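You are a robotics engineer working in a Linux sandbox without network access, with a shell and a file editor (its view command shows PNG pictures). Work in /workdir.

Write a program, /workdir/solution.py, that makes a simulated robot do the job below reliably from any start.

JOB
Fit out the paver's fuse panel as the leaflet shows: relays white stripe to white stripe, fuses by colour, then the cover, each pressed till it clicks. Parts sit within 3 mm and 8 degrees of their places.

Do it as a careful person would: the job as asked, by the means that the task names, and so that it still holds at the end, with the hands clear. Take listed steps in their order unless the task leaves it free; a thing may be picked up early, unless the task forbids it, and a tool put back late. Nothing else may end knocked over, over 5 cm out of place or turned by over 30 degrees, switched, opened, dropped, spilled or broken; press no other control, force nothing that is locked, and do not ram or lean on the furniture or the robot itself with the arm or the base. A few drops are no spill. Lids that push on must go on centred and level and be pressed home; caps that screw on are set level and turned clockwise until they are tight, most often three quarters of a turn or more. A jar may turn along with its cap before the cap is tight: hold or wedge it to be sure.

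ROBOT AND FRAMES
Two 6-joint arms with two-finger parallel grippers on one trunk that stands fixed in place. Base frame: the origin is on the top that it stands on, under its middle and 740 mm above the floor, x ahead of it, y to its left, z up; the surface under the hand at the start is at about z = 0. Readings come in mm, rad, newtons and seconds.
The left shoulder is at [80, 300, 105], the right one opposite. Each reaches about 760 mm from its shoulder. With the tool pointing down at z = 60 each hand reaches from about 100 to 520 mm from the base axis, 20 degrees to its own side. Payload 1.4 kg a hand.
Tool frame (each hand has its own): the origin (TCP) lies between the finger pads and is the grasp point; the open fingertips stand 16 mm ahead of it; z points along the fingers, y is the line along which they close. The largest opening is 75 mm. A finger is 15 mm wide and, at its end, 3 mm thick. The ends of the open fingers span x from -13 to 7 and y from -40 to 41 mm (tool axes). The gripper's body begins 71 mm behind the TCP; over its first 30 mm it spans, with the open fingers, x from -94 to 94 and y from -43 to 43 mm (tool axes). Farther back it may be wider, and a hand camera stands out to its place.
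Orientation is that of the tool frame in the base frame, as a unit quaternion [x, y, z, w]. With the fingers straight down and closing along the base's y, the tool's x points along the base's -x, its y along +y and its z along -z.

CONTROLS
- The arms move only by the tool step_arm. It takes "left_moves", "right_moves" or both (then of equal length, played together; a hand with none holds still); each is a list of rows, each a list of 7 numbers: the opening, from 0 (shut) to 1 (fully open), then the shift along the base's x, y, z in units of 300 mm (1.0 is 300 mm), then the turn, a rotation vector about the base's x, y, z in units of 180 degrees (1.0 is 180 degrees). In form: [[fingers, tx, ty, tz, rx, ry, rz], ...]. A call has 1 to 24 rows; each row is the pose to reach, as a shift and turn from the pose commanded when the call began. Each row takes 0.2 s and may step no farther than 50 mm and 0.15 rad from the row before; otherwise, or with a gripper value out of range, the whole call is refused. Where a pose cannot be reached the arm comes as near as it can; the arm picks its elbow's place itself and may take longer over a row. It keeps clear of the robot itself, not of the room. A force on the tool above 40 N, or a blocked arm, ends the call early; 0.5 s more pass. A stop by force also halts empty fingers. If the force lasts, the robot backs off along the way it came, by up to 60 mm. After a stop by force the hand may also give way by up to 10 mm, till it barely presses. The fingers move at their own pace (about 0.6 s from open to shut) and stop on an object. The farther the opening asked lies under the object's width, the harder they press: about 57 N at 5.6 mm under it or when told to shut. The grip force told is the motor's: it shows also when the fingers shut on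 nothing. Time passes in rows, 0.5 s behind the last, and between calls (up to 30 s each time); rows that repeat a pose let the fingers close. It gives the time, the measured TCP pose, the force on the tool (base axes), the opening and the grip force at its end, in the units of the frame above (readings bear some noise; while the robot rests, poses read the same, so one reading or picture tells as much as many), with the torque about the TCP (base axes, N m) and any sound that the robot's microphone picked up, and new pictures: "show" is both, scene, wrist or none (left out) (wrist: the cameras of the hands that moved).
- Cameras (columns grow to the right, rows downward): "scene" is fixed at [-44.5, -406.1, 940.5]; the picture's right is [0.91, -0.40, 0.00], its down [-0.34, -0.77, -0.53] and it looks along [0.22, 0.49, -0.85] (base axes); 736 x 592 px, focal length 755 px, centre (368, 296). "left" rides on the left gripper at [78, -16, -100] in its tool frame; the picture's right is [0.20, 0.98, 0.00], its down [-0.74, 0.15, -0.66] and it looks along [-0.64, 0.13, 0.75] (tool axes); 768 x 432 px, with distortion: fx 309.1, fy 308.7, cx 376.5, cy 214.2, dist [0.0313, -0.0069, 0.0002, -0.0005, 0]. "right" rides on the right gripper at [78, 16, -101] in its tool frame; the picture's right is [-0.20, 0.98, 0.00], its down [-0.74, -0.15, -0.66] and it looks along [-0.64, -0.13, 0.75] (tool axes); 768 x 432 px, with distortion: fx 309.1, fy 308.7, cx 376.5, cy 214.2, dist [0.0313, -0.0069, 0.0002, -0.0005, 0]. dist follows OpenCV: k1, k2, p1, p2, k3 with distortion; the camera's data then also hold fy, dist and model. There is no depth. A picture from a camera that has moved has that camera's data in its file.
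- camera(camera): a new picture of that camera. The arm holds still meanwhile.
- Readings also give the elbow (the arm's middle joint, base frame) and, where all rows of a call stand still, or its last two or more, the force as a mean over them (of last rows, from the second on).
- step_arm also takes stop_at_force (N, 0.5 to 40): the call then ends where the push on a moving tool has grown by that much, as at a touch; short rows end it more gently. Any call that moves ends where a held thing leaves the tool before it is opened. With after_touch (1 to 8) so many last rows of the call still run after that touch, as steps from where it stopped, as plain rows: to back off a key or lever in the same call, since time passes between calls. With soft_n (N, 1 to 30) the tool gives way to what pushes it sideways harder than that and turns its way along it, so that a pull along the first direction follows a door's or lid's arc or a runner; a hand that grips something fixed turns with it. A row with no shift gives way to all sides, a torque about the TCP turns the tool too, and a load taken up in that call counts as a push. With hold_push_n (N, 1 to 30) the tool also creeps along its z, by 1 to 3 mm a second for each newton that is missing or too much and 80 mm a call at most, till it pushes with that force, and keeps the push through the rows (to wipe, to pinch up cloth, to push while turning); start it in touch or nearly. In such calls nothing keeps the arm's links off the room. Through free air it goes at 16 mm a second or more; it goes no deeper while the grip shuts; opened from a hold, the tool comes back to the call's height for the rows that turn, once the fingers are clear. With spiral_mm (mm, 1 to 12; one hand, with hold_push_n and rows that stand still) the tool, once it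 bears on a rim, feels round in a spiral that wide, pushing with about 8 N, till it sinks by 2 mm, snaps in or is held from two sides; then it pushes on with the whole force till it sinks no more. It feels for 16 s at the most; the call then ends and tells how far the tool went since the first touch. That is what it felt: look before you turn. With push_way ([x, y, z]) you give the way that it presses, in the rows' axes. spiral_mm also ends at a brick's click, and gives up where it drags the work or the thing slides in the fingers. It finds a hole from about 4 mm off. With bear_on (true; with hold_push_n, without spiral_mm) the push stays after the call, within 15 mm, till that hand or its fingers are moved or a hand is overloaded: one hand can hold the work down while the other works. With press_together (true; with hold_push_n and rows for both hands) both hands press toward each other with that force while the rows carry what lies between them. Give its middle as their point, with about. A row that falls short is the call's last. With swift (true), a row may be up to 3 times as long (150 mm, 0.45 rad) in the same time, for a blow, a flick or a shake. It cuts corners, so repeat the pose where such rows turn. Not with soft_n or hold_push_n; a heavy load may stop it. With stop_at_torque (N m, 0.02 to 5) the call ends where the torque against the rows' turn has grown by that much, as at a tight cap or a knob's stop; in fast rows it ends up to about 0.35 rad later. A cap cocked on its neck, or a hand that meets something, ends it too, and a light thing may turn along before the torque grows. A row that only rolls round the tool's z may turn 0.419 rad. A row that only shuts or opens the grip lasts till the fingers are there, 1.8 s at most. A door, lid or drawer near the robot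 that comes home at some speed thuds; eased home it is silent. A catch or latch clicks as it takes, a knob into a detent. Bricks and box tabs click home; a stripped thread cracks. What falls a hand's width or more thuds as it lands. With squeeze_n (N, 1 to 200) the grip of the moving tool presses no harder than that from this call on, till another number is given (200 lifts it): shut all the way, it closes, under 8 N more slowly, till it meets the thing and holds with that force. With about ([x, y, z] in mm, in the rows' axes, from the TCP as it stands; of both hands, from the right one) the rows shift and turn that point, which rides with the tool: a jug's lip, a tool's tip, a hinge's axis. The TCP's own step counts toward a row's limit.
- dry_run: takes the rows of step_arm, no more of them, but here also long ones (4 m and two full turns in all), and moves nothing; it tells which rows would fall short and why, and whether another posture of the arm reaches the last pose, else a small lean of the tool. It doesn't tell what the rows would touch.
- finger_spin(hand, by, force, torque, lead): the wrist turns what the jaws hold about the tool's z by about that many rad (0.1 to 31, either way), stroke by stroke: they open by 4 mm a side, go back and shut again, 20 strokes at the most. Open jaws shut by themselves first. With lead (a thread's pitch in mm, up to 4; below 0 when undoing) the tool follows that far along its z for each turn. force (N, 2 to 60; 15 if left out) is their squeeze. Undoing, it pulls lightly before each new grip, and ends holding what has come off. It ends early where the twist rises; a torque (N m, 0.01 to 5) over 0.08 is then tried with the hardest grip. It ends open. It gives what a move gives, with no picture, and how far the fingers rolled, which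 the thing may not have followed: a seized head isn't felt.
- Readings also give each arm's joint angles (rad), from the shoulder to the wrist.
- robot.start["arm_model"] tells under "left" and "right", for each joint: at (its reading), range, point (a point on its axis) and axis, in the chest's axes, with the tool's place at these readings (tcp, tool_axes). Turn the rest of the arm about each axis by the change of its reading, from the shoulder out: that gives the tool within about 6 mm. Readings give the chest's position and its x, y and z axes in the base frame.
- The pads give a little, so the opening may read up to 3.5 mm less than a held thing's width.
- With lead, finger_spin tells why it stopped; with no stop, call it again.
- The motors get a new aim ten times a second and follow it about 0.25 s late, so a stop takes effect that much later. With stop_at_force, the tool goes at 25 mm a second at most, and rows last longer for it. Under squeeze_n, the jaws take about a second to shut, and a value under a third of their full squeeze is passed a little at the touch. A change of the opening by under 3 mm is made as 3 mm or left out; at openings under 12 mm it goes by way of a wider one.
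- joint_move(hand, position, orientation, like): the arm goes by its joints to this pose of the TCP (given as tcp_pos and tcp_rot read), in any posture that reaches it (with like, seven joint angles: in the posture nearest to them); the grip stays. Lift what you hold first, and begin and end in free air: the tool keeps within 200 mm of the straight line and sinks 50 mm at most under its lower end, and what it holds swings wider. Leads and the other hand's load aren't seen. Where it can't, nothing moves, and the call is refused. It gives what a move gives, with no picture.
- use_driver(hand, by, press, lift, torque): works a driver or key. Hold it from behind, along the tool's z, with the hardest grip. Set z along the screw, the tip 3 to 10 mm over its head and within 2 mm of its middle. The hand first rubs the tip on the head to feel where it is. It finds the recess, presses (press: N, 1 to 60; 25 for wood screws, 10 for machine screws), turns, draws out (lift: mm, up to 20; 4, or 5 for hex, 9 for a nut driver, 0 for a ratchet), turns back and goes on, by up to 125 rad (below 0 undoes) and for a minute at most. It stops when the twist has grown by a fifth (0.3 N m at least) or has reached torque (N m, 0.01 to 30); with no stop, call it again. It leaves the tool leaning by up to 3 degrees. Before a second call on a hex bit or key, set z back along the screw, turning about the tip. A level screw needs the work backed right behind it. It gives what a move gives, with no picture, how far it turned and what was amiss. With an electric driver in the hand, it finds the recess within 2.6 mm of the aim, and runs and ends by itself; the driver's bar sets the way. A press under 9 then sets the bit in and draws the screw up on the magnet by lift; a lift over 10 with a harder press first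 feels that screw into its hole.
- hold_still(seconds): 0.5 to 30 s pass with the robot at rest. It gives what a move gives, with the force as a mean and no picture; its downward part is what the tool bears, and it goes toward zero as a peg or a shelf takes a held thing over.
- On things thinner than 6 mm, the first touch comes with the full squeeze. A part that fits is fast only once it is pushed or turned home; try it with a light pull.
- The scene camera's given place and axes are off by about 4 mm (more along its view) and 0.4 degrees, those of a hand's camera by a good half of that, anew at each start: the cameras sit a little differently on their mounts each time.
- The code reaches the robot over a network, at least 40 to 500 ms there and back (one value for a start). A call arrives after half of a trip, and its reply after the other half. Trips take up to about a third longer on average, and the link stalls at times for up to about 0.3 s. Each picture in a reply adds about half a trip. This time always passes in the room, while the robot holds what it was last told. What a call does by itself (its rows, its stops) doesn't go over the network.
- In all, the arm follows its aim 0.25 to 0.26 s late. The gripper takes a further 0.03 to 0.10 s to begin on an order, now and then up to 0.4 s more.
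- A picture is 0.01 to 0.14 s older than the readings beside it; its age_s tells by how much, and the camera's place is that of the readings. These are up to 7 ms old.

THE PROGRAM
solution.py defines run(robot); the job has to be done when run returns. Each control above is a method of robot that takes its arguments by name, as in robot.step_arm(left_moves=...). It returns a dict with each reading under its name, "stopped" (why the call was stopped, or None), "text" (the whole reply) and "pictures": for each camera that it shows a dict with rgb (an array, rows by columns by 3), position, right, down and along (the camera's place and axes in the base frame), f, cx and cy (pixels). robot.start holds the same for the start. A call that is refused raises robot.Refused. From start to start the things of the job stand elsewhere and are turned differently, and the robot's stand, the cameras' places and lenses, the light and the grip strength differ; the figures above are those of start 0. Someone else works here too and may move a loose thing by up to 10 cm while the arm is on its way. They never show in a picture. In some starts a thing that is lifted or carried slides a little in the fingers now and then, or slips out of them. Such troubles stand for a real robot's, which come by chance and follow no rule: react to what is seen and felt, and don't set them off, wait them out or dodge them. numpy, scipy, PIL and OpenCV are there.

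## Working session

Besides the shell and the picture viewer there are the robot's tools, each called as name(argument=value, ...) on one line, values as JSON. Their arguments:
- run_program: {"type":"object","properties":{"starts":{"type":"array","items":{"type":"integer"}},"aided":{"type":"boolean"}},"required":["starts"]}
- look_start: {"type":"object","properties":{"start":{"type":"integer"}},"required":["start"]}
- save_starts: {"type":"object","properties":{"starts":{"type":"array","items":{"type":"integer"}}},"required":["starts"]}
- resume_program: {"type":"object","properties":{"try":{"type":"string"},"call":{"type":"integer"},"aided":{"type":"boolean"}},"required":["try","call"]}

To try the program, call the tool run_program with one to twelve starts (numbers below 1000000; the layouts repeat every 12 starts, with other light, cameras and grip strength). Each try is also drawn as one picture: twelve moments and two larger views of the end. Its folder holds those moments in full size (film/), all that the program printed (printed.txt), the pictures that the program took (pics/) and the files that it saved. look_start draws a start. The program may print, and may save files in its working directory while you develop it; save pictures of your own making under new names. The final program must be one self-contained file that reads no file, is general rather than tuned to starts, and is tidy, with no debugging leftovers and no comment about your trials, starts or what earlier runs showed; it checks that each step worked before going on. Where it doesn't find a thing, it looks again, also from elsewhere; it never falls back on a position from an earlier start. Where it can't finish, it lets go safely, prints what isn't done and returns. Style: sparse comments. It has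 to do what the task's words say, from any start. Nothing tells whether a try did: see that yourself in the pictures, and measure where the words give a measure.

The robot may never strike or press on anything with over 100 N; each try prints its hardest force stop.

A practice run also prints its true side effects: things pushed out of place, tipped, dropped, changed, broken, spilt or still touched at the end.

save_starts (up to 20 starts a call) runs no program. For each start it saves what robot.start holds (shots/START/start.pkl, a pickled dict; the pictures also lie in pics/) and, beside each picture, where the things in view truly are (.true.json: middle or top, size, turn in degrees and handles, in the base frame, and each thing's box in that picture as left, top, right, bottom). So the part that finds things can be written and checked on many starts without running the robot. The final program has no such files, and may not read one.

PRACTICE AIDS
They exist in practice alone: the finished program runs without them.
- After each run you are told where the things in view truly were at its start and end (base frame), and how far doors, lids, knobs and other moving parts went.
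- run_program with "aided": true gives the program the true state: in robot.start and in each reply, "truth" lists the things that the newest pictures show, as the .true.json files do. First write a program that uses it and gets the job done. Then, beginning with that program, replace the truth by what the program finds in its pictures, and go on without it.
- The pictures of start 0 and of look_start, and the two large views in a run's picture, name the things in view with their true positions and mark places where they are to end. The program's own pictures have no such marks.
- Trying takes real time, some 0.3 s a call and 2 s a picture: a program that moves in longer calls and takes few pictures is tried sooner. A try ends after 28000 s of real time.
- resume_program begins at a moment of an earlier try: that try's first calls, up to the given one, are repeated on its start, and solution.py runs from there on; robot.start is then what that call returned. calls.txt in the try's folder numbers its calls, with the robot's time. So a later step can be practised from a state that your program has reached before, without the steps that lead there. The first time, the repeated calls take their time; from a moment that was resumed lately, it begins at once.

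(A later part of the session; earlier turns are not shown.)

```bash
cd /workdir && cat src/a_geom.py src/b_panel.py src/c_arm.py
```

```text
"""Fit out the paver's fuse panel: relays, fuses, cover."""
import collections
import contextlib
import functools
import itertools
import math

import cv2
import numpy as np
from scipy.spatial.transform import Rotation

norm = np.linalg.norm
UP = np.array([0., 0., 1.])


class Trouble(Exception):
    """A step did not work out; it may be tried again."""


# ---------------------------------------------------------------- geometry

def rotation(vector):
    return cv2.Rodrigues(np.array(vector, float))[0]


def rotvec(R):
    return Rotation.from_matrix(R).as_rotvec()


def cos_sin(deg):
    return math.cos(math.radians(deg)), math.sin(math.radians(deg))


def rx(deg):
    c, s = cos_sin(deg)
    return np.array([[1, 0, 0], [0, c, -s], [0, s, c]])


def ry(deg):
    c, s = cos_sin(deg)
    return np.array([[c, 0, s], [0, 1, 0], [-s, 0, c]])


def rz(deg):
    c, s = cos_sin(deg)
    return np.array([[c, -s, 0], [s, c, 0], [0, 0, 1]])


def wrap(deg):
    return (deg + 180) % 360 - 180


def frame(R=None, p=(0, 0, 0)):
    T = np.eye(4)
    if R is not None:
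        T[:3, :3] = R
    T[:3, 3] = p
    return T


def shift(x=0., y=0., z=0.):
    return frame(None, (x, y, z))


def inv(T):
    return frame(T[:3, :3].T, -T[:3, :3].T @ T[:3, 3])


def apply(T, points):
    return np.asarray(points, float) @ T[:3, :3].T + T[:3, 3]


def nudged(T, step):
    """T moved by step[:3] and turned about its own origin by step[3:], in base axes."""
    return frame(rotation(step[3:]) @ T[:3, :3], T[:3, 3] + step[:3])


def gap(A, B):
    """The step that takes B to A."""
    return np.r_[A[:3, 3] - B[:3, 3], rotvec(A[:3, :3] @ B[:3, :3].T)]


def unit(v):
    return v / np.maximum(norm(v, axis=-1, keepdims=True), 1e-9)


def heading(v):
    return math.degrees(math.atan2(v[1], v[0]))


def angle(a, b):
    return float(np.degrees(np.arccos(np.clip(unit(a) @ unit(b), -1, 1))))


def tool(p, yaw=0., pitch=0., roll=0.):
    """Fingers down, camera looking along yaw; pitch swings the fingers that way."""
    return frame(rz(yaw) @ ry(-pitch) @ rx(roll) @ np.diag([-1., 1., -1.]), p)


def corners(lo, hi):
    return np.array(list(itertools.product(*zip(lo, hi))), float)


# ---------------------------------------------------------------- pictures

class View:
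    """A picture with its lens and the best estimate of its camera's pose."""

    def __init__(self, picture):
        self.rgb = np.ascontiguousarray(picture['rgb'], np.uint8)
        self.size = np.array(self.rgb.shape[1::-1])
        self.f = np.array([picture['f'], picture.get('fy', picture['f'])], float)
        self.c = np.array([picture['cx'], picture['cy']], float)
        self.dist = np.array(picture.get('dist', np.zeros(5)), float)
        axes = np.array([picture['right'], picture['down'], picture['along']], float).T
        self.read = frame(Rotation.from_matrix(axes).as_matrix(), picture['position'])
        self.pose = self.read
        self.blind = np.zeros(self.rgb.shape[:2], np.uint8)

    def project(self, points, pose=None):
        X = apply(inv(self.pose if pose is None else pose), points)
        z = np.maximum(X[..., 2], 5.)
        x, y = X[..., 0] / z, X[..., 1] / z
        k1, k2, p1, p2, k3 = self.dist
        r = np.minimum(x * x + y * y, 3.)
        g = 1 + r * (k1 + r * (k2 + r * k3))
        u = x * g + 2 * p1 * x * y + p2 * (r + 2 * x * x)
        v = y * g + 2 * p2 * x * y + p1 * (r + 2 * y * y)
        return np.stack([u, v], -1) * self.f + self.c

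    def rays(self, pixels):
        K = np.array([[self.f[0], 0, self.c[0]], [0, self.f[1], self.c[1]], [0, 0, 1]])
        xy = cv2.undistortPoints(np.array(pixels, float).reshape(-1, 1, 2), K, self.dist)[:, 0]
        return unit(np.c_[xy, np.ones(len(xy))] @ self.pose[:3, :3].T)

    def on_level(self, pixels, z):
        rays, eye = self.rays(pixels), self.pose[:3, 3]
        return eye + rays * ((z - eye[2]) / np.minimum(rays[:, 2], -1e-3))[:, None]

    def sample(self, pixels, image=None, border=0):
        image, shape = self.rgb if image is None else image, np.shape(pixels)[:-1]
        count = math.prod(shape)
        rows = np.zeros((count // 256 + 1, 256, 2), np.float32)
        rows.reshape(-1, 2)[:count] = np.reshape(pixels, (-1, 2))
        out = cv2.remap(image, rows, None, cv2.INTER_LINEAR, borderValue=(border,) * 4)
        return out.reshape(-1, *image.shape[2:])[:count].reshape(shape + image.shape[2:]).astype(np.float32)

    def sees(self, pixels):
        return self.sample(pixels, self.blind, 255) == 0

    def hide(self, points, grow):
        """Marks the outline of a convex body as blind."""
        hull = cv2.convexHull(self.project(points).round().astype(np.int32))
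        cv2.fillConvexPoly(self.blind, hull, 255)
        cv2.polylines(self.blind, [hull], True, 255, 2 * grow)


def grid(xs, ys, z):
    X, Y = np.meshgrid(xs, ys, indexing='ij')
    return np.stack([X, Y, np.full(X.shape, float(z))], -1)


# ---------------------------------------------------------------- the panel
# Panel frame: on the table under the block's middle, x towards the colour tags, y towards the relays.

BLOCK_TOP = 36.
SLOT_Y = -15. - 19. * np.arange(6)
SOCKET_Y = 99. - 40. * np.arange(3)
SLOT_COLOURS = ('orange', 'yellow', 'green', 'blue', 'green', 'red')
SOCKET_COLOURS = ('grey', 'brown', 'grey')
HUES = dict(red=357., orange=22., yellow=51., green=135., blue=222.)

# Printed marks: middle, half sizes and inked area. Tags, numbers, stripes, names, plate lettering.
MARKS = np.array(
    [(20.5, y, BLOCK_TOP, 3., 5., 51.) for y in SLOT_Y]
    + [(-20.5, y + d, BLOCK_TOP, 3.5, 5.5, a)
       for y, d, a in zip(SLOT_Y, (-.2, -.1, -.15, .1, -.15, 0.), (49, 50, 53, 55, 55, 56))]
    + [(-20.3, y, BLOCK_TOP, 2., 10.5, 80.) for y in SOCKET_Y]
    + [(21.15, 98.85, BLOCK_TOP, 3.2, 9., 80.), (21.1, 58.95, BLOCK_TOP, 2.6, 12., 94.),
       (21.1, 18.7, BLOCK_TOP, 3.2, 12., 108.)]
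    + [(-41.75, 17.95, BLOCK_TOP - 26., 4.5, 21., 255.), (-41.95, -25.3, BLOCK_TOP - 26., 4.5, 13., 131.)])


def hue_sat(rgb):
    hsv = cv2.cvtColor(np.asarray(rgb, np.float32).reshape(-1, 1, 3) / 255, cv2.COLOR_RGB2HSV)
    hsv = hsv.reshape(np.shape(rgb))
    return hsv[..., 0], hsv[..., 1]


def hue_gap(a, b):
    return np.abs(wrap(a - b))


def bright_spots(view, where, xs, ys):
    """Small bright patches at the block's height: places in the frame `where`, and colours."""
    pixels = view.project(apply(where, grid(xs, ys, BLOCK_TOP)))
    image = view.sample(pixels)
    value = cv2.GaussianBlur(image.max(2), (0, 0), 1.)
    value[~view.sees(pixels)] = 255
    ground = cv2.morphologyEx(value, cv2.MORPH_OPEN, np.ones((13, 13)))
    peak = cv2.dilate(value, np.ones((7, 7)))
    mask = (value - ground > np.maximum(.22 * ground, 16)) & (value > (ground + peak) / 2 - 6)
    count, labels, stats, middles = cv2.connectedComponentsWithStats(
        cv2.morphologyEx(mask.astype(np.uint8), cv2.MORPH_CLOSE, np.ones((3, 3))))
    places, colours = [], []
    for k in range(1, count):
        x, y, w, h, area = stats[k]
        if 20 < area < 260 and max(w, h) < 34:
            places.append((xs[0] + middles[k, 1], ys[0] + middles[k, 0]))
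            colours.append(image[y:y + h, x:x + w][labels[y:y + h, x:x + w] == k].mean(0))
    return np.array(places).reshape(-1, 2), np.array(colours).reshape(-1, 3)


def match_marks(places, colours, guess, gate):
    """Pairs of mark and spot under a map of the marks onto the spots."""
    hue, sat = hue_sat(colours)
    far = norm(guess[:, None] - places[None], axis=2)
    for k, name in enumerate(SLOT_COLOURS):
        far[k, (hue_gap(hue, HUES[name]) > 24) | (sat < .3)] = 1e3
    far[6:, sat > .45] = 1e3
    return [(k, j) for k, j in enumerate(far.argmin(1)) if far[k, j] < gate]


def grow_match(places, colours, pairs):
    model = np.c_[MARKS[:18, :2], np.ones(18)]
    for gate in (5., 4.5, 4.):
        k, j = np.array(pairs).T
        a, b = model[k, 0] + 1j * model[k, 1], places[j] @ [1, 1j]
        scale = np.vdot(a - a.mean(), b - b.mean()) / max(np.vdot(a - a.mean(), a - a.mean()).real, 1e-9)
        z = (model[:, 0] + 1j * model[:, 1] - a.mean()) * (scale if len(k) > 1 else 1) + b.mean()
        guess = np.c_[z.real, z.imag]
        if len(k) > 5 and np.ptp(model[k, 0]) > 30 and np.ptp(model[k, 1]) > 50:
            guess = model @ np.linalg.lstsq(model[k], places[j], rcond=None)[0]
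        pairs = match_marks(places, colours, guess, gate)
        if len(pairs) < 2:
            break
    return pairs


def solve_camera(view, points, pixels, noise, prior, spread):
    """The camera's pose that best explains known points, and what they tell of it."""
    pose = view.pose
    hold = np.diag(1 / np.square(spread))
    for _ in range(8):
        now = view.project(points, pose)
        J = np.stack([(view.project(points, nudged(pose, 1e-4 * e)) - now) / 1e-4 for e in np.eye(6)], -1)
        miss = norm(pixels - now, axis=1)
        scale = np.maximum(2 * noise, 2 * np.median(miss))
        weight = 1 / noise ** 2 / (1 + (miss / scale) ** 2) ** 2
        info = np.einsum('n,nai,naj->ij', weight, J, J)
        pull = np.einsum('n,nai,na->i', weight, J, pixels - now)
        pose = nudged(pose, np.linalg.solve(info + hold, pull + hold @ gap(prior, pose)))
    return pose, info, norm(pixels - view.project(points, pose), axis=1)


def find_panel(view, stand):
    """Searches a whole picture for the panel; its pose as this picture has it, or None."""
    places, colours = bright_spots(view, stand, np.arange(130., 680.), np.arange(-480., 480.))
    if len(places) < 8:
        return None
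    hue, sat = hue_sat(colours)
    tags = [np.flatnonzero((hue_gap(hue, HUES[c]) < 24) & (sat > .3)) for c in SLOT_COLOURS]
    best = []
    for a, b in itertools.combinations(range(6), 2):
        for i, j in itertools.product(tags[a], tags[b]):
            if .8 < norm(places[i] - places[j]) / (19. * (b - a)) < 1.25:
                best = max(best, grow_match(places, colours, [(a, i), (b, j)]), key=len)
    if len(best) < 9 or sum(k < 6 for k, _ in best) < 3:
        return None
    k, j = np.array(best).T
    a, b = MARKS[k, :2] @ [1, 1j], places[j] @ [1, 1j]
    turn = np.exp(1j * np.angle(np.vdot(a - a.mean(), b - b.mean())))
    origin = b.mean() - turn * a.mean()
    return stand @ frame(rz(np.angle(turn, deg=True)), (origin.real, origin.imag, 0))


def measure_mark(view, k, margin):
    x, y, z, hx, hy, inked = MARKS[k]
    step = .33
    xs, ys = np.arange(-hx - margin, hx + margin + .01, step), np.arange(-hy - margin, hy + margin + .01, step)
    for _ in range(4):
        patch = grid(x + xs - xs.mean(), y + ys - ys.mean(), z)
        pixels = view.project(patch)
        image = view.sample(pixels)
        if k < 6:
            value = image @ np.float32([.2, .5, .3]) + .5 * np.ptp(image, axis=2)
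        else:
            value = image.mean(2) if k < 18 else image[..., 0]
        rim = np.r_[value[0], value[-1], value[:, 0], value[:, -1]]
        ground, top = np.median(rim), np.percentile(value, 92)
        if top - ground < 16 or not view.sees(pixels[::3, ::3]).all():
            return None
        weight = np.clip((value - ground) / (top - ground) - .3, 0, .5)
        x, y = np.tensordot(weight, patch[..., :2], 2) / weight.sum()
    area = (weight > .2).sum() * step ** 2
    if np.percentile(np.abs(rim - ground), 97) > .42 * (top - ground) or not .72 < area / inked < 1.4:
        return None
    return view.project((x, y, z))


def match_panel(view, reach):
    """Marks and their pixels, for a view that may be off by up to `reach`."""
    places, colours = bright_spots(view, np.eye(4), np.arange(-35. - reach, 35. + reach),
                                   np.arange(-130. - reach, 125. + reach))
    best, score = [], 0.
    for k, j in itertools.product(range(18), range(len(places))):
        off = places[j] - MARKS[k, :2]
        if norm(off) < reach:
            pairs = match_marks(places, colours, MARKS[:18, :2] + off, 3.5)
            if len(pairs) >= max(3, len(best) - 3):
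                pairs = grow_match(places, colours, pairs)
                if len(pairs) - norm(off) / reach > score:
                    best, score = pairs, len(pairs) - norm(off) / reach
    k, j = np.array(best, int).reshape(-1, 2).T
    return k, view.project(np.c_[places[j], np.full(len(j), BLOCK_TOP)])


def sight_panel(view, usable, reach):
    """The camera's pose as the panel's marks give it, with its information matrix, or None."""
    prior, spread = view.pose, np.repeat([4 * reach, reach / 60], 3)
    try:
        if reach > 2.5:
            k, pixels = match_panel(view, reach + 3)
            if len(k) < 5:
                return None
            view.pose = solve_camera(view, MARKS[k, :3], pixels, np.full(len(k), .8), prior, spread)[0]
        for margin in (2.2, 1.8):
            found = {k: measure_mark(view, k, margin) for k in np.flatnonzero(usable)}
            k = np.array([k for k in found if found[k] is not None], int)
            if len(k) < 6:
                return None
            view.pose, info, miss = solve_camera(view, MARKS[k, :3], np.array([found[i] for i in k]),
                                                 np.where(k < 18, .15, .25), prior, spread)
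        return (view.pose, info) if (miss < .6).sum() >= max(6, .7 * len(k)) else None
    finally:
        view.pose = prior


# ---------------------------------------------------------------- the arms
# Joint angles are in degrees. Poses are true poses in the panel's frame unless they are called read.

JOINTS = [0, 1, 3, 4, 5, 6]
WRIST = np.array([-44., 0., -166.3])
FOREARM = np.array([-60., 0., 245.])
BACKLASH = np.array([.2, .08, .02, .06, .11, .08])
PLAY = np.array([[.55, .95, .9, 1.1, 1., .9], [.55, 1.1, 1.2, 1.25, 1.05, .9]])
STIFFNESS = np.array([80., 80., 80., 10., 10., 10.]) * np.radians(1)

# What sets the true arm apart from its readings: joint zeros, sag, base and camera mount.
ZERO, SAG, BASE, MOUNT = slice(0, 6), slice(6, 12), slice(12, 18), slice(18, 24)
FAULTS = np.r_[np.zeros(6), 0, .04, .03, .4, .65, 0, np.zeros(12)]
FAULT_SPREAD = np.r_[.5, .7, .9, 3, 2.5, 3.5, .001, .03, .06, .08, .1, .001,
                     30, 30, 8, .012, .016, .08, 2.5, 2.5, 2.5, .004, .004, .004]


def chain(q, side):
    """The tool's read pose, and the places and axes of the joints."""
    R1 = rz(-side * q[0])
    R2, R3, R4 = R1 @ ry(q[1]), R1 @ ry(q[1] + q[2]), R1 @ ry(q[1] + q[2] + q[3])
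    R6 = R4 @ rx(side * (90 - q[4])) @ rz(-side * q[5])
    foot = np.array([60., 300. * side, 105.])
    shoulder = foot + 20 * R1[:, 0]
    elbow = shoulder + 264 * R2[:, 2]
    knuckle = elbow + R3 @ FOREARM
    wrist = knuckle + 74 * R4[:, 2]
    axes = [-side * UP, R1[:, 1], R1[:, 1], R1[:, 1], -side * R4[:, 0], -side * R6[:, 2]]
    return frame(R6, wrist - R6 @ WRIST), np.array([foot, shoulder, elbow, knuckle, wrist, wrist]), np.array(axes)


def joints_for(T, side):
    """The inverse of chain, with the elbow up, or None."""
    wrist = apply(T, WRIST) - (60., 300. * side, 105.)
    swing = heading(wrist)
    R = rz(-swing) @ T[:3, :3]
    lean = heading((R[2, 2], R[0, 2]))
    roll = math.degrees(math.asin(min(1., max(-1., R[1, 2]))))
    spin = heading((rx(roll) @ ry(-lean) @ R)[:, 0])
    c, s = cos_sin(lean)
    out, up = math.hypot(wrist[0], wrist[1]) - 20 - 74 * s, wrist[2] - 74 * c
    length = math.hypot(FOREARM[0], FOREARM[2])
    bend = (out ** 2 + up ** 2 - 264 ** 2 - length ** 2) / (2 * 264 * length)
    if abs(bend) > .97:
        return None
    q1 = heading((up, out)) - heading((264 + length * bend, length * math.sqrt(1 - bend ** 2)))
    q2 = math.degrees(math.acos(bend)) - heading(FOREARM[[2, 0]])
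    return np.array([-side * swing, q1, q2, wrap(lean - q1 - q2), 90 + side * roll, -side * spin])


def jacobian(places, axes, point):
    return np.vstack([np.cross(axes, point - places).T, axes.T])


def gravity_torque(q, side):
    T, places, axes = chain(q, side)
    links = np.array([places[1:3].mean(0), places[2:4].mean(0), places[4], apply(T, (-44, 0, -100))])
    weight = 9.81e-3 * np.array([1.47, .98, .87, .9]) * (np.arange(6)[:, None] <= [1, 2, 3, 5])
    lever = weight @ links - weight.sum(1)[:, None] * places
    return axes[:, 1] * lever[:, 0] - axes[:, 0] * lever[:, 1]


def hand_pieces(width):
    """The two fingers and their rail as convex bodies in the tool's frame."""
    outline = [(5, 0, 16), (-8, 0, 16), (5, 3, 16), (-8, 3, 16), (5, 2, -53), (-72, 2, -53), (5, 23, -53),
               (-72, 23, -53), (5, 2, -66), (-80, 2, -66), (5, 23, -66), (-80, 23, -66)]
    finger = np.array(outline, float) + (0, width / 2, 0)
    return finger, finger * (1, -1, 1), corners((-90, -62, -90), (-2, 62, -63))


class Arm:
    """One arm: its calibration, and moves that allow for the play in its soft joints."""

    def __init__(self, robot, name):
        self.robot, self.name, self.side = robot, name, 1 if name == 'left' else -1
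        self.limits = np.degrees(np.array(robot.start['arm_model'][name]['range'])[JOINTS])
        self.stand = np.eye(4)
        self.faults, self.doubt = FAULTS.copy(), np.diag(FAULT_SPREAD ** 2)
        self.sightings = []
        self.opening = 1.
        self.aim = None
        self.clicks, self.part = 0, None
        self.take(robot.start)
        self.mount = inv(self.read) @ View(robot.start['pictures'][name]).read
        self.start = self.aim = self.q
        self.home = joints_for(frame(rz(65 * self.side), (60, 300 * self.side, 0)) @ tool((190, 0, 220), 0, 17), self.side)
        self.play = PLAY.copy()
        self.lost = True

    def take(self, reply):
        self.reply = dict(reply, pictures=dict(reply.get('pictures') or {}))
        self.clicks += any(word in str(reply.get('heard')) for word in ('snap', 'click'))
        self.read = frame(Rotation.from_quat(reply[self.name + '_tcp_rot']).as_matrix(), reply[self.name + '_tcp_pos'])
        self.q = np.degrees(np.array(reply[self.name + '_joint angles'])[JOINTS])
        solved = joints_for(self.read, self.side)
        if solved is not None and np.abs(solved - self.q).max() < .5:
            self.q = (self.q + solved) / 2
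        if self.aim is not None:
            self.q -= BACKLASH * np.tanh((self.aim - self.q) / .23)
        self.width = reply[self.name + '_width']
        return reply

    def base(self):
        foot = self.stand @ shift(60., 300. * self.side)
        return nudged(foot, self.faults[BASE]) @ shift(-60., -300. * self.side)

    def slack(self, q):
        return self.faults[ZERO] + self.faults[SAG] * gravity_torque(q, self.side)

    def pose(self, q=None):
        q = self.q if q is None else q
        return self.base() @ chain(q + self.slack(q), self.side)[0]

    def eye(self):
        return nudged(self.mount, self.faults[MOUNT])

    def solve(self, T, margin=3.):
        """The joint readings that put the tool at T, or None."""
        true = joints_for(inv(self.base()) @ T, self.side)
        if true is None:
            return None
        q = true - self.slack(true - self.slack(true))
        return q if (q > self.limits[:, 0] + margin).all() and (q < self.limits[:, 1] - margin).all() else None

    def predict(self, q):
        """The camera's pose, and how it changes with each fault."""
        base, (T, places, axes) = self.base(), chain(q + self.slack(q), self.side)
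        camera = base @ T @ self.eye()
        J = jacobian(apply(base, places), axes @ base[:3, :3].T, camera[:3, 3]) * np.radians(1)
        whole = np.eye(6)
        whole[:3, 3:] = np.cross(np.eye(3), camera[:3, 3] - apply(base, (60., 300. * self.side, 0))).T
        mount = np.kron(np.eye(2), (base @ T)[:3, :3])
        return camera, np.hstack([J, J * gravity_torque(q, self.side), whole, mount])

    def calibrate(self):
        hold = np.diag(FAULT_SPREAD ** -2.)
        for _ in range(3):
            H, g = hold.copy(), hold @ (FAULTS - self.faults)
            for view in self.sightings:
                camera, F = self.predict(view.q)
                miss = gap(view.sighted, camera)
                weight = view.weight / (1 + miss @ view.weight @ miss / 40 * (len(self.sightings) > 4))
                H += F.T @ weight @ F
                g += F.T @ weight @ miss
            self.faults += np.linalg.solve(H, g)
        self.doubt = np.linalg.inv(H)

    def leeway(self, q):
        """How far the hand keeps from where the robot guards its own body."""
        T, places, _ = chain(q, self.side)
        balls = hand_balls(75, self.side)
        balls = balls[balls[:, 2] < 0]
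        points, upper = apply(T, balls[:, :3]), places[2] - places[1]
        share = np.clip((points - places[1]) @ upper / (upper @ upper), 0, 1)
        far = np.minimum(norm(points - places[1] - share[:, None] * upper, axis=1) - 34, BODY.distances(points).min(0))
        return (far - balls[:, 3]).min()

    def call(self, name, **arguments):
        try:
            return getattr(self.robot, name)(**arguments)
        except self.robot.Refused as refusal:
            raise Trouble(f'{name} was refused: {refusal}') from None

    def reset(self):
        """Makes the commanded pose known again; only in free air."""
        T = chain(self.q, self.side)[0]
        self.aim = self.q
        self.take(self.call(
            'joint_move', hand=self.name, position=T[:3, 3].tolist(),
            orientation=Rotation.from_matrix(T[:3, :3]).as_quat().tolist(), like=np.insert(np.radians(self.q), 2, 0.).tolist()))
        self.lost = False

    def send(self, aims, hold=1, show=None, **options):
        """Commands a run of joint angles."""
        rows, last = [], self.aim
        for aim in aims:
            aim = np.clip(aim, self.limits[:, 0] + .3, self.limits[:, 1] - .3)
            for count in itertools.count(1):
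                part = np.linspace(last, aim, count + 1)
                poses = [chain(a, self.side)[0] for a in part]
                steps = np.array([gap(b, a) for a, b in zip(poses, poses[1:])])
                if norm(steps[:, :3], axis=1).max() < 48 and norm(steps[:, 3:], axis=1).max() < .145:
                    break
            rows += list(part[1:])
            last = aim
        rows += [last] * hold
        while rows:
            start = chain(self.aim, self.side)[0]
            steps = [gap(chain(a, self.side)[0], start) for a in rows[:24]]
            count = next((k for k, s in enumerate(steps) if norm(s[3:]) > 2.8), len(steps))
            moves = {self.name + '_moves': [[self.opening, *map(float, s[:3] / 300), *map(float, s[3:] / np.pi)]
                                            for s in steps[:count]]}
            if len(aims) and any(a[2] > 122 or self.leeway(a) < 20 for a in rows[:count]):
                if 'fall short' in self.call('dry_run', **moves)['text']:
                    raise Trouble('too near the body')
            if show and count == len(rows):
                options['show'] = show
            reply = self.call('step_arm', **moves, **options)
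            self.aim, rows = rows[count - 1], rows[count:]
            self.take(reply)
            if reply['stopped'] or 'out of reach' in reply['text']:
                self.aim, self.lost = self.q, True
                raise Trouble(f"the {self.name} arm stopped: {reply['stopped'] or 'out of reach'}")

    def lead(self, path, insist=False):
        """Aims that drag each joint along a path through its play."""
        aims, last, offset = [], self.q, self.aim - self.q
        for q in path:
            moves = np.abs(q - last) > .06
            up, down = self.play[0], -self.play[1]
            if insist:
                up, down = np.maximum(up, offset), np.minimum(down, offset)
            offset = np.where(moves, np.where(q > last, up, down), offset)
            last = np.where(moves, q, last)
            aims.append(last + offset)
        return aims

    def jacobian(self, point):
        base, (_, places, axes) = self.base(), chain(self.q + self.slack(self.q), self.side)
        return jacobian(apply(base, places), axes @ base[:3, :3].T, point) * np.radians(1)

    def settle(self, T, tip=(0, 0, 16), within=.7, tries=6):
        """Works a point of the tool onto its place, mostly with the finer joints of the wrist."""
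        weight = np.array([1, 1, .5, 50, 50, 50])
        for attempt in range(tries + 1):
            now = self.pose()
            miss = gap(T @ shift(*tip), now @ shift(*tip)) * weight
            if norm(miss[:3]) < within and norm(miss[3:]) < 1.2 or attempt == tries:
                return norm(miss[:3])
            J = self.jacobian(apply(now, tip)) * weight[:, None]
            free = (np.abs(np.linalg.lstsq(J, miss, rcond=None)[0]) > .25) | (np.arange(6) > 2)
            step, before = np.zeros(6), self.q
            step[free] = np.linalg.lstsq(J[:, free], miss, rcond=None)[0]
            self.send(self.lead([self.q + step], True))
            offset, moved = self.aim - self.q, np.abs(self.q - before) > .2
            for way, seen in zip(self.play, (offset, -offset)):
                way += .3 * (moved & (np.abs(seen - way) < .4 * way)) * (seen - way)

    def follow(self, poses, **options):
        path = [self.solve(T, 0.) for T in poses]
        if any(q is None for q in path):
            raise Trouble('out of reach')
        self.send(self.lead(path), **options)

    def slide(self, T, pace=15., **options):
        """Moves the tool along a straight line."""
        start = self.pose()
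        step = gap(T, start)
        count = math.ceil(max(norm(step[:3]) / pace, np.degrees(norm(step[3:])) / 5, 1))
        self.follow([nudged(start, step * k / count) for k in range(1, count + 1)], **options)

    def grip(self, width, hold=4, squeeze=200, **options):
        self.opening = float(np.clip(width / 75., 0, 1))
        self.send([], hold, squeeze_n=squeeze, **options)

    def push(self, T, tip, force, **options):
        """Bears down with a point of the tool, on the vertical through its place at T."""
        T = shift(0, 0, apply(self.pose(), tip)[2] - apply(T, tip)[2]) @ T
        give = -force * 1e-3 * self.jacobian(apply(T, tip))[2] / np.radians(1) / STIFFNESS
        q = self.solve(T, -9.)
        aim = (self.q if q is None else q) + give + np.tanh(give / .3) * self.play.mean(0)
        self.send(np.linspace(self.aim, aim, 3)[1:], **options)

    def blinkered(self, picture, width, grow):
        view = View(picture)
        view.arm, view.q, view.pose = self, self.q, self.eye()
        for piece in hand_pieces(width):
            view.hide(piece, grow)
        view.pose = self.pose() @ self.eye()
        return view

    def view(self):
        """The picture of the last reply, or a new one."""
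        picture = self.reply['pictures'].pop(self.name, None)
        return self.blinkered(picture or self.robot.camera(camera=self.name)['pictures'][self.name], self.width, 2)
```

```bash
cd /workdir && cat src/d_room.py src/e_fit.py src/f_parts.py
```

```text
# ---------------------------------------------------------------- keeping clear

def box(T, lo, hi, radius=0.):
    lo, hi = np.array(lo, float), np.array(hi, float)
    return inv(T @ shift(*(lo + hi) / 2)), (hi - lo) / 2, radius


def rod(a, b, radius):
    along = unit(b - a)
    across = unit(np.cross(along, (.6, .7, .39)))
    return box(frame(np.c_[across, np.cross(along, across), along], a), (0, 0, 0), (0, 0, norm(b - a)), radius)


def pierces(a, b, half):
    """Whether the lines from a to b pass through a box round the origin."""
    way = b - a
    way = np.where(np.abs(way) < 1e-6, 1e-6, way)
    middle, spread = -a / way, half / np.abs(way)
    return np.maximum((middle - spread).max(-1), 0) < np.minimum((middle + spread).min(-1), 1)


class Room:
    """Obstacles as boxes with rounded edges."""

    def __init__(self, boxes):
        self.boxes = list(boxes)
        self.T, self.half, self.radius = (np.array(column) for column in zip(*self.boxes))

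    def local(self, points):
        return points @ self.T[:, :3, :3].transpose(0, 2, 1) + self.T[:, None, :3, 3]

    def distances(self, points):
        """From each box to each point; below zero inside."""
        out = np.abs(self.local(points)) - self.half[:, None]
        x, y, z = out[..., 0], out[..., 1], out[..., 2]
        outside = np.sqrt(np.maximum(x, 0) ** 2 + np.maximum(y, 0) ** 2 + np.maximum(z, 0) ** 2)
        return outside + np.minimum(np.maximum(np.maximum(x, y), z), 0) - self.radius[:, None]

    def gaps(self, arm, q, width, load=np.zeros((0, 3))):
        """How near the arm and its load come to each box, and last to the robot's own body."""
        T, places, _ = chain(q + arm.slack(q), arm.side)
        balls = hand_balls(round(width), arm.side)
        links = np.vstack([np.linspace(places[2], places[3], 6), (places[3] + places[4]) / 2])
        points = apply(arm.base(), np.vstack([apply(T, balls[:, :3]), links, apply(T, load)]))
        radii = np.r_[balls[:, 3], np.full(7, 48.), np.zeros(len(load))]
        return np.r_[(self.distances(points) - radii).min(1), arm.leeway(q)]

    def hides(self, eye, points):
        half = (self.half + self.radius[:, None])[:, None]
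        return pierces(self.local(eye[None]), self.local(points), half).any(0)


@functools.lru_cache(None)
def hand_balls(width, side):
    """Balls that outline a hand in its tool's frame: middles and radii."""
    balls = []
    for z in (16, 10, 3, -6, -18, -32, -46, -62):
        back, thick = -9 - .92 * (16 - z), min(3 + .28 * (16 - z), 23)
        balls += [(x, s * (width / 2 + y), z, 0) for x in np.linspace(back, 6, 3 + (16 - z) // 14)
                  for y in (0, thick) for s in (1, -1)]
    balls += [(x, y, -84, 18) for x in (-78, -44, -11) for y in (-46, -15, 15, 46)]
    balls += [(x, -16 * side * x / 78, -100, r) for x, r in ((25, 14), (50, 14), (78, 22))]
    balls += [(-44, 0, z, 38) for z in (-125, -150, -175)]
    return np.array(balls)


def arm_boxes(arm):
    T, places, _ = chain(arm.q, arm.side)
    joints = apply(arm.base(), np.vstack([places[1:5], apply(T, (-44, 0, -80))]))
    return [rod(a, b, 45.) for a, b in zip(joints, joints[1:])] + [box(arm.pose(), (-94, -62, -120), (98, 62, 16))]


def robot_boxes(stand):
    boxes = [box(stand, (0, 0, -50), (0, 0, 40), 52.), box(stand, (-150, -8, 0), (0, 8, 900), 18.)]
    boxes += [box(stand, (60, y, 0), (60, y, 100), 46.) for y in (300, -300)]
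    return boxes + [box(stand, (20, y - 102, -5), (100, y + 102, 4)) for y in (300, -300)]


BODY = Room(robot_boxes(np.eye(4))[:2] + [box(np.eye(4), (60, y, 0), (60, y, 100), 68.) for y in (300, -300)])


def route(arm, goal, room, margin):
    """Joint angles that lead to the goal clear of the room, or None."""
    lever = np.array([8., 8., 6., 5., 5., 3.])
    width = max(arm.width, 75 * arm.opening)
    load = apply(arm.part.held, arm.part.shape.hull) if arm.part else np.zeros((0, 3))
    ends = [room.gaps(arm, q, width, load) for q in (arm.q, goal)]
    margin = np.minimum(margin, np.minimum(*ends) - 1.5)

    def leg(a, b):
        path = np.linspace(a, b, math.ceil(norm((b - a) * lever) / 30) + 2)[1:]
        order = np.argsort((np.arange(len(path)) * .618 + .5) % 1)
        return list(path) if all((room.gaps(arm, path[k], width, load) > margin).all() for k in order) else None

    lifts = sorted(itertools.product((0, 6, 14, 28, 45), (0, 8, 18, 35)), key=sum)
    detours = [np.array([0, -a, -b, (a + b) / 2, 0, 0]) for a, b in lifts]
    for detour in detours + list(np.random.default_rng(0).normal(0, 22, (80, 6))):
        for shares in ((.5,), (.05, .95)):
            stops = [np.clip(arm.q + share * (goal - arm.q) + detour, arm.limits[:, 0] + 3, arm.limits[:, 1] - 3)
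                     for share in shares]
            path = []
            for a, b in zip([arm.q] + stops, stops + [goal]):
                part = leg(a, b)
                if part is None:
                    break
                path += part
            else:
                return path
    return None


# ---------------------------------------------------------------- shapes in pictures

def ramp(value, none, full):
    return np.clip((value - none) / (full - none), 0, 1)


def paint_masks(view, window=np.s_[:, :]):
    """For each paint, a function that tells how much each pixel looks like it."""
    def tints(rgb):
        r, g, b = np.moveaxis(np.log(rgb.astype(np.float32) + 4), -1, 0)
        return r - g, b - g, g, .55 * r + .28 * g - .83 * b, .83 * r - 1.38 * g + .55 * b

    _, _, light, warm, off = tints(view.rgb[::6, ::6])
    wood = (warm > .12) & (warm < .6) & (np.abs(off + .03) < .1) & (light > 3.9)
    usual = [np.median(v[wood]) if wood.sum() > 200 else d for v, d in ((light, 4.75), (warm, .27), (off, -.03))]
    red, blue, light, warm, off = tints(cv2.GaussianBlur(view.rgb[window], (0, 0), .8))
    light, warm, off = light - usual[0], warm - usual[1], off - usual[2]
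    neutral = ramp(warm, -.08, -.18) * ramp(np.abs(off), .16, .1) * ramp(blue, .36, .26)
    return dict(
        red=lambda: ramp(red, .5, .7) * ramp(blue, -.55, -.38),
        orange=lambda: ramp(red, .36, .48) * ramp(blue, -.45, -.62),
        yellow=lambda: ramp(blue, -.52, -.72) * ramp(np.abs(red - .14), .26, .16),
        green=lambda: ramp(red, -.18, -.38) * ramp(blue, 0, -.16),
        blue=lambda: ramp(blue, .34, .5),
        brown=lambda: ramp(off, .045, .1) * ramp(off, .42, .3) * ramp(warm, .7, .45),
        grey=lambda: neutral * ramp(light, -.95, -.65),
        brass=lambda: ramp(warm + .3 * np.maximum(light, 0), .13, .27) * ramp(np.abs(off + .12), .22, .15),
        steel=lambda: ramp(warm, -.02, -.14) * ramp(np.abs(off), .2, .12) * ramp(blue, .36, .26),
        pale=lambda: ramp(warm, -.02, -.12) * ramp(np.abs(off), .16, .1) * ramp(light, -.05, .2),
        dark=lambda: ramp(warm, -.05, -.15) * ramp(np.abs(off), .2, .12) * ramp(light, .35, 0),
        ink=lambda: light,
        slit=lambda: -light)


def outline(points, front, back, pace):
    """The edges round a face as (from, to, its normal, the next face's normal), cut into short runs."""
    points = np.array(points, float)
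    if np.cross(points[1] - points[0], points[2] - points[1]) @ front < 0:
        points = points[::-1]
    edges = []
    for a, b in zip(points, np.roll(points, -1, 0)):
        stops = np.linspace(a, b, math.ceil(norm(b - a) / pace) + 1)
        beyond = unit(np.cross(b - a, front)) if back is None else back
        edges += [(c, d, front, beyond) for c, d in zip(stops, stops[1:])]
    return edges


def face(lo, hi, axis, level):
    points = corners(np.delete(lo, axis), np.delete(hi, axis))[[0, 1, 3, 2]]
    return np.insert(points, axis, level, axis=1)


def solid(lo, hi, pace):
    faces = [(face(lo, hi, k, end[k]), way * np.eye(3)[k]) for k in range(3) for way, end in ((-1, lo), (1, hi))]
    return [e for points, normal in faces for e in outline(points, normal, None, pace) if tuple(e[2]) > tuple(e[3])]


def plate(lo, hi, pace, sides=2):
    """A rectangle that shows from both sides, or is printed on a top face."""
    axis = int(np.argmin(np.subtract(hi, lo)))
    return outline(face(lo, hi, axis, lo[axis]), np.eye(3)[axis], np.eye(3)[axis] * (1 - sides), pace)


class Shape:
    """A box-like body with its edges by paint; the body's own paint is None."""

    def __init__(self, lo, hi, pace, extras=(), bottom=None):
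        pieces = [(None, 1., solid(lo, hi, pace)), *extras]
        self.lo, self.hi = np.array(lo, float), np.array(hi, float)
        self.middle, self.half = (self.lo + self.hi) / 2, (self.hi - self.lo) / 2
        self.bottom = lo[2] if bottom is None else bottom
        self.paints = [paint for paint, _, _ in pieces]
        self.ends = np.cumsum([0] + [len(edges) for _, _, edges in pieces])
        self.weight = np.concatenate([np.full(len(edges), weight) for _, weight, edges in pieces])
        self.a, self.b, self.front, self.back = map(np.array, zip(*[e for _, _, edges in pieces for e in edges]))
        self.inside = self.middle + self.half * np.vstack([corners((-.7,) * 3, (.7,) * 3), .6 * np.eye(3), -.6 * np.eye(3)])
        self.radius = norm(self.a - self.middle, axis=1).max()
        self.foot = np.array([lo[0], lo[1], self.bottom])
        self.hull = np.unique([edge[0] for edge in solid(self.foot, hi, 3 * pace)] + list(corners(self.foot, hi)), axis=0)


class Evidence:
    """What one view shows round a point, made ready to rate poses of a shape."""

    def __init__(self, view, shape, colour, point, slack=15., floor=-50.):
        self.view, self.shape, self.colour, self.floor = view, shape, colour, floor
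        self.scale = view.f[0] / max(norm(point - view.pose[:3, 3]), 60.)
        reach = shape.radius + slack
        pixels = view.project(point + corners((-reach, -reach, -min(reach, 45)), (reach, reach, min(reach, 45))))
        self.corner = np.clip(pixels.min(0), 0, view.size - 16).astype(int)
        far = np.clip(pixels.max(0), self.corner + 16, view.size).astype(int)
        window = np.s_[self.corner[1]:far[1], self.corner[0]:far[0]]
        self.clear = (view.blind[window] == 0).astype(np.float32)
        masks = paint_masks(view, window)
        self.masks = [masks[paint or colour]().astype(np.float32) for paint in shape.paints]
        image = cv2.GaussianBlur(view.rgb[window].astype(np.float32), (0, 0), .8)
        gx, gy = (cv2.Sobel(image, -1, 1 - k, k) / 8 for k in (0, 1))
        doubled = np.dstack([(gx * gx - gy * gy).sum(2), 2 * (gx * gy).sum(2)])
        peak = cv2.dilate(norm(doubled, axis=2), np.ones((5, 5))) + (2 + .025 * image.mean(2)) ** 2
        self.edges = doubled * (self.clear / peak)[..., None]
        self.fields = {}

    def field(self, blur):
        """Per paint: edge directions and the slope of its mask, softened to reach about `blur` mm."""
        if blur not in self.fields:
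            sigma = max(blur * self.scale, .5)
            gain = math.hypot(sigma, 1.) * self.clear[..., None]
            edges = cv2.GaussianBlur(self.edges, (0, 0), sigma)
            soft = [cv2.GaussianBlur(mask, (0, 0), sigma) for mask in self.masks]
            self.fields[blur] = [np.dstack([edges, cv2.Sobel(m, -1, 1, 0) * .3, cv2.Sobel(m, -1, 0, 1) * .3]) * gain
                                 for m in soft], np.dstack([(soft[0] - .5) * self.clear, self.clear])
        return self.fields[blur]

    def rate(self, poses, blur):
        """For each pose: outline matched and outline in view (mm), and how the body's inside agrees."""
        shape, view, (fields, body) = self.shape, self.view, self.field(blur)
        R, p = poses[:, :3, :3], poses[:, None, :3, 3]
        eye = (view.pose[:3, 3] - p) @ R
        middles = (shape.a + shape.b) / 2
        sight = eye - middles
        front, back = ((sight * normal).sum(-1) > 0 for normal in (shape.front, shape.back))
        a, b, inside = (points @ R.transpose(0, 2, 1) + p for points in (shape.a, shape.b, shape.inside))
        shown = (front | back) & (a[..., 2] + b[..., 2] > 2 * self.floor)
        extra = np.s_[:, shape.ends[1]:]
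        shown[extra] &= ~pierces(eye - shape.middle, middles[None][extra] - shape.middle, shape.half - .3)
        a, b = view.project(a), view.project(b)
        at, way = (a + b) / 2 - self.corner, unit(b - a)
        seen = np.hstack([view.sample(at[:, i:j], field) for field, i, j in zip(fields, shape.ends, shape.ends[1:])])
        x, y = way[..., 0], way[..., 1]
        match = (seen[..., 0] * (y * y - x * x) - seen[..., 1] * 2 * x * y
                 + .6 * (seen[..., 2] * y - seen[..., 3] * x) * (1. * front - back))
        length = norm(np.cross(shape.b - shape.a, unit(sight)), axis=-1) * shown * shape.weight
        filled = view.sample(view.project(inside) - self.corner, body)
        return (length * match).sum(1), (length * view.sample(at, self.clear)).sum(1), filled.mean(1)


def rating(evidence, poses, blur):
    total = np.zeros(len(poses))
    for part in np.array_split(np.arange(len(poses)), len(poses) // 400 + 1):
        for one in evidence:
            matched, _, filled = one.rate(poses[part], blur)
            total[part] += min(one.scale, 1.6) * (matched + (2 + min(blur, 2.)) * min(one.shape.radius, 40.) * filled[:, 0])
    return total


def quality(evidence, pose):
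    """The share of the outline that is found, of the body that has its paint, and that is in view."""
    matched, length, filled = (sum(np.array(v) * min(one.scale, 1.6) for v, one in zip(column, evidence))[0]
                               for column in zip(*[one.rate(pose[None], .6) for one in evidence]))
    weight = sum(min(one.scale, 1.6) for one in evidence)
    return matched / max(length, 1.), filled[0] / max(filled[1], 1e-3) + .5, filled[1] / weight


def varied(pose, pivot, axes, steps):
    """The pose shifted (mm) and turned (degrees) about one of its points by each step."""
    turns = Rotation.from_rotvec(np.radians(steps[:, 3:]) @ axes.T).as_matrix()
    out = np.tile(np.eye(4), (len(steps), 1, 1))
    out[:, :3, :3] = turns @ pose[:3, :3]
    out[:, :3, 3] = apply(pose, pivot) + steps[:, :3] @ axes.T - out[:, :3, :3] @ pivot
    return out


def refine(evidence, pose, spread, blurs=(2., 1., .4), axes=np.eye(3), hold=.3):
    """The best pose near a given one, and its rating; `spread` tells how free it is each way."""
    rng, pivot, spread = np.random.default_rng(0), evidence[0].shape.middle, np.array(spread, float)
    count = 14 * np.count_nonzero(spread)
    weights = np.log(count // 4 + .5) - np.log(np.arange(count // 4) + 1)
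    weights /= weights.sum()
    mean, cover = np.zeros(6), np.eye(6)
    for blur in blurs:
        for _ in range(5):
            draws = rng.normal(size=(count // 2, 6)) @ np.linalg.cholesky(cover).T
            draws = np.vstack([draws, -draws])
            tried = (mean + draws) * (spread > 0)
            rates = rating(evidence, varied(pose, pivot, axes, tried * spread), blur) - hold * (tried ** 2).sum(1)
            best = draws[np.argsort(-rates)[:len(weights)]] * (spread > 0)
            mean, cover = mean + weights @ best, .25 * cover + .8 * best.T * weights @ best + 1e-6 * np.eye(6)
    pose = varied(pose, pivot, axes, mean[None] * spread)
    return pose[0], rating(evidence, pose, blurs[-1])[0]


def best_seeds(evidence, seeds, count, blur):
    """The likeliest poses among the seeds, no two of them alike."""
    shape, chosen = evidence[0].shape, []
    seeds = seeds[np.argsort(-rating(evidence, seeds, blur))]
    while len(seeds) and len(chosen) < count:
        chosen.append(seeds[0])
        apart = (seeds - seeds[0])[:, :3] @ np.c_[corners(shape.lo, shape.hi), np.ones(8)].T
        seeds = seeds[norm(apart, axis=1).max(1) > 12]
    return chosen


# ---------------------------------------------------------------- the parts
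# A part's frame: the middle of its head, z up when it is fitted, x across the panel.

def prong(x, y, half_x, half_y, top, bottom):
    edges = plate((x - half_x, y - half_y, bottom), (x + half_x, y + half_y, top), 4.5)
    return [e for e in edges if min(e[0][2], e[1][2]) < top - .1]


FUSE = Shape((-14.3, -3.7, -21.6), (14.3, 3.7, 0), 6., bottom=-34.4, extras=[
    ('steel', .8, [e for x in (-8.2, 8.2) for e in prong(x, 0, 4.3, 0, -21.6, -34.4)])])
RELAY = Shape((-13.9, -13.9, -28), (13.9, 13.9, 0), 6., bottom=-38., extras=[
    ('brass', 1.2, [e for pin in ((-10.2, 0, 0, 3.1), (6.2, 0, 3.1, 0), (0, 8.6, 3.1, 0), (0, -8.6, 3.1, 0))
                   for e in prong(*pin, -28, -38)]),
    ('ink', 1., plate((-12.3, -10.5, 0), (-7.3, 10.5, 0), 5.5, 1))])
COVER = Shape((-29.3, -127.3, -36), (29.3, 127.3, 0), 15., extras=[
    ('yellow', 1.5, [e for y in (-96.8, 96.8) for e in plate((-22, y - 17.2, 0), (22, y + 17.2, 0), 9., 1)])])
RACK = Shape((-20.5, -114, -18), (20.5, 114, 0), 20., extras=[
    ('slit', 1., [e for y in range(-95, 96, 38) for e in plate((-13, y - .8, 0), (13, y + .8, 0), 9., 1)])])
LEAFLET = Shape((3, -212, -2), (305, 212, 0), 30.)

CUBE_TURNS = Rotation.create_group('O').as_matrix().round()
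LYING = [rx(90), rx(-90), ry(90), ry(-90)]
RESTS = {FUSE: [rx(90), rx(-90)], RELAY: [np.eye(3), *LYING, rx(180)], COVER: [np.eye(3)]}
NAMES = {FUSE: 'fuse', RELAY: 'relay', COVER: 'cover'}
SEATED = {FUSE: 58., RELAY: 54., COVER: 64.}


def resting(shape, R, x, y):
    """The pose on the table of a part so turned, with the middle of its body over (x, y)."""
    low = (shape.hull @ R[2]).min() - .4 * (shape is FUSE)
    return frame(R, (x - R[0] @ shape.middle, y - R[1] @ shape.middle, -low))


def nearest_rest(shape, pose):
    rest = max(RESTS[shape], key=lambda R: R[2] @ pose[2, :3])
    return resting(shape, rz(heading((pose[:3, :3] @ rest.T)[:, 0])) @ rest, *apply(pose, shape.middle)[:2])


def apart(shape, A, B):
    """How far the body's corners lie from each other in two poses."""
    points = corners(shape.lo, shape.hi)
    return norm(apply(A, points) - apply(B, points), axis=1).max()


class Part:
    """Its pose is known on the table or in the panel; in a hand, `held` is its pose in the tool's frame."""

    def __init__(self, shape, colour, y=0.):
        self.shape, self.colour = shape, colour
        self.name = NAMES[shape] if shape is COVER else f'{colour} {NAMES[shape]}'
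        self.seats = [frame(rz(a), (0, y, SEATED[shape])) for a in ((0,) if shape is RELAY else (0, 180))]
        self.pose = self.held = self.near = None
        self.fitted = False
        self.failures = []

    def middle(self):
        return apply(self.pose, self.shape.middle)

    def boxes(self):
        return [] if self.pose is None else [box(self.pose, self.shape.foot, self.shape.hi + .3)]


def turned(shape, pose):
    """The pose with the body turned in place by every quarter turn."""
    return np.array([pose @ frame(R, shape.middle - R @ shape.middle) for R in CUBE_TURNS])


def fit_loose(evidence, point):
    """The pose of a part that lies or stands somehow near a point, and how sure its way round is."""
    shape = evidence[0].shape
    if shape is FUSE:
        tilts, yaws, levels = [rx(90), rx(60), rx(120), ry(90), np.eye(3)], range(0, 360, 18), point[2:]
    else:
        tilts, yaws, levels = [np.eye(3), rx(-90)], range(0, 360, 18), (14, 24) if point[2] < 35 else (24, 50)
    places = np.vstack([grid(point[0] + np.arange(-8, 9, 4), point[1] + np.arange(-8, 9, 4), z).reshape(-1, 3) for z in levels])
    seeds = np.array([frame(R, p - R @ shape.middle) for R in [rz(a) @ t for a in yaws for t in tilts] for p in places])
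    fits = [refine(evidence, seed, (2, 2, 2, 7, 7, 7)) for seed in best_seeds(evidence[:3], seeds, 3, 2.)]
    pose = max(fits, key=lambda fit: fit[1])[0]
    fits = [refine(evidence, seed, (1, 1, 1, 2, 2, 2), (1., .4)) for seed in best_seeds(evidence, turned(shape, pose), 4, 1.)]
    pose, rate = max(fits, key=lambda fit: fit[1])
    rival = max([r for p, r in fits if p[:3, 2] @ pose[:3, 2] < .7], default=.7 * rate)
    rest = nearest_rest(shape, pose)
    if apart(shape, rest, pose) < 5:
        rest, rest_rate = refine(evidence, rest, (1, 1, 0, 0, 0, 2), (1., .4))
        pose = rest if rest_rate > .88 * rate else pose
    return pose, 1 - rival / max(rate, 1.)


def way_round(evidence, pose):
    """The pose, or the same body turned in place where that fits the pictures clearly better."""
    shape = evidence[0].shape
    poses = np.array([T for T in turned(shape, pose) if np.abs(np.abs(pose[:3, :3].T @ T[:3, :3]) @ shape.half - shape.half).max() < 1])
    rates, now = rating(evidence, poses, .7), rating(evidence, pose[None], .7)[0]
    say('  way round', float(now), np.sort(rates)[::-1][:3].round())
    return poses[rates.argmax()] if rates.max() > 1.07 * now else pose


def fit_near(evidence, pose, pivot, axes, ranges, spread):
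    """The best pose within ranges of shifts and turns, which favours the expected one."""
    steps = np.array(list(itertools.product(*ranges)), float)
    seeds = varied(pose, pivot, axes, steps)
    toll = 8 * np.square(steps / np.maximum(np.abs(steps).max(0), 1e-3)).sum(1)
    order = np.argsort(toll - rating(evidence, seeds, 1.2))[:3]
    fits = [refine(evidence, seeds[k], spread, (1., .4, .25), axes, 1.5) for k in order]
    best = fits[int(np.argmax([rate for _, rate in fits] - toll[order]))][0]
    flipped = way_round(evidence, best)
    return best if flipped is best else refine(evidence, flipped, spread, (1., .4, .25), axes, 1.5)[0]
```

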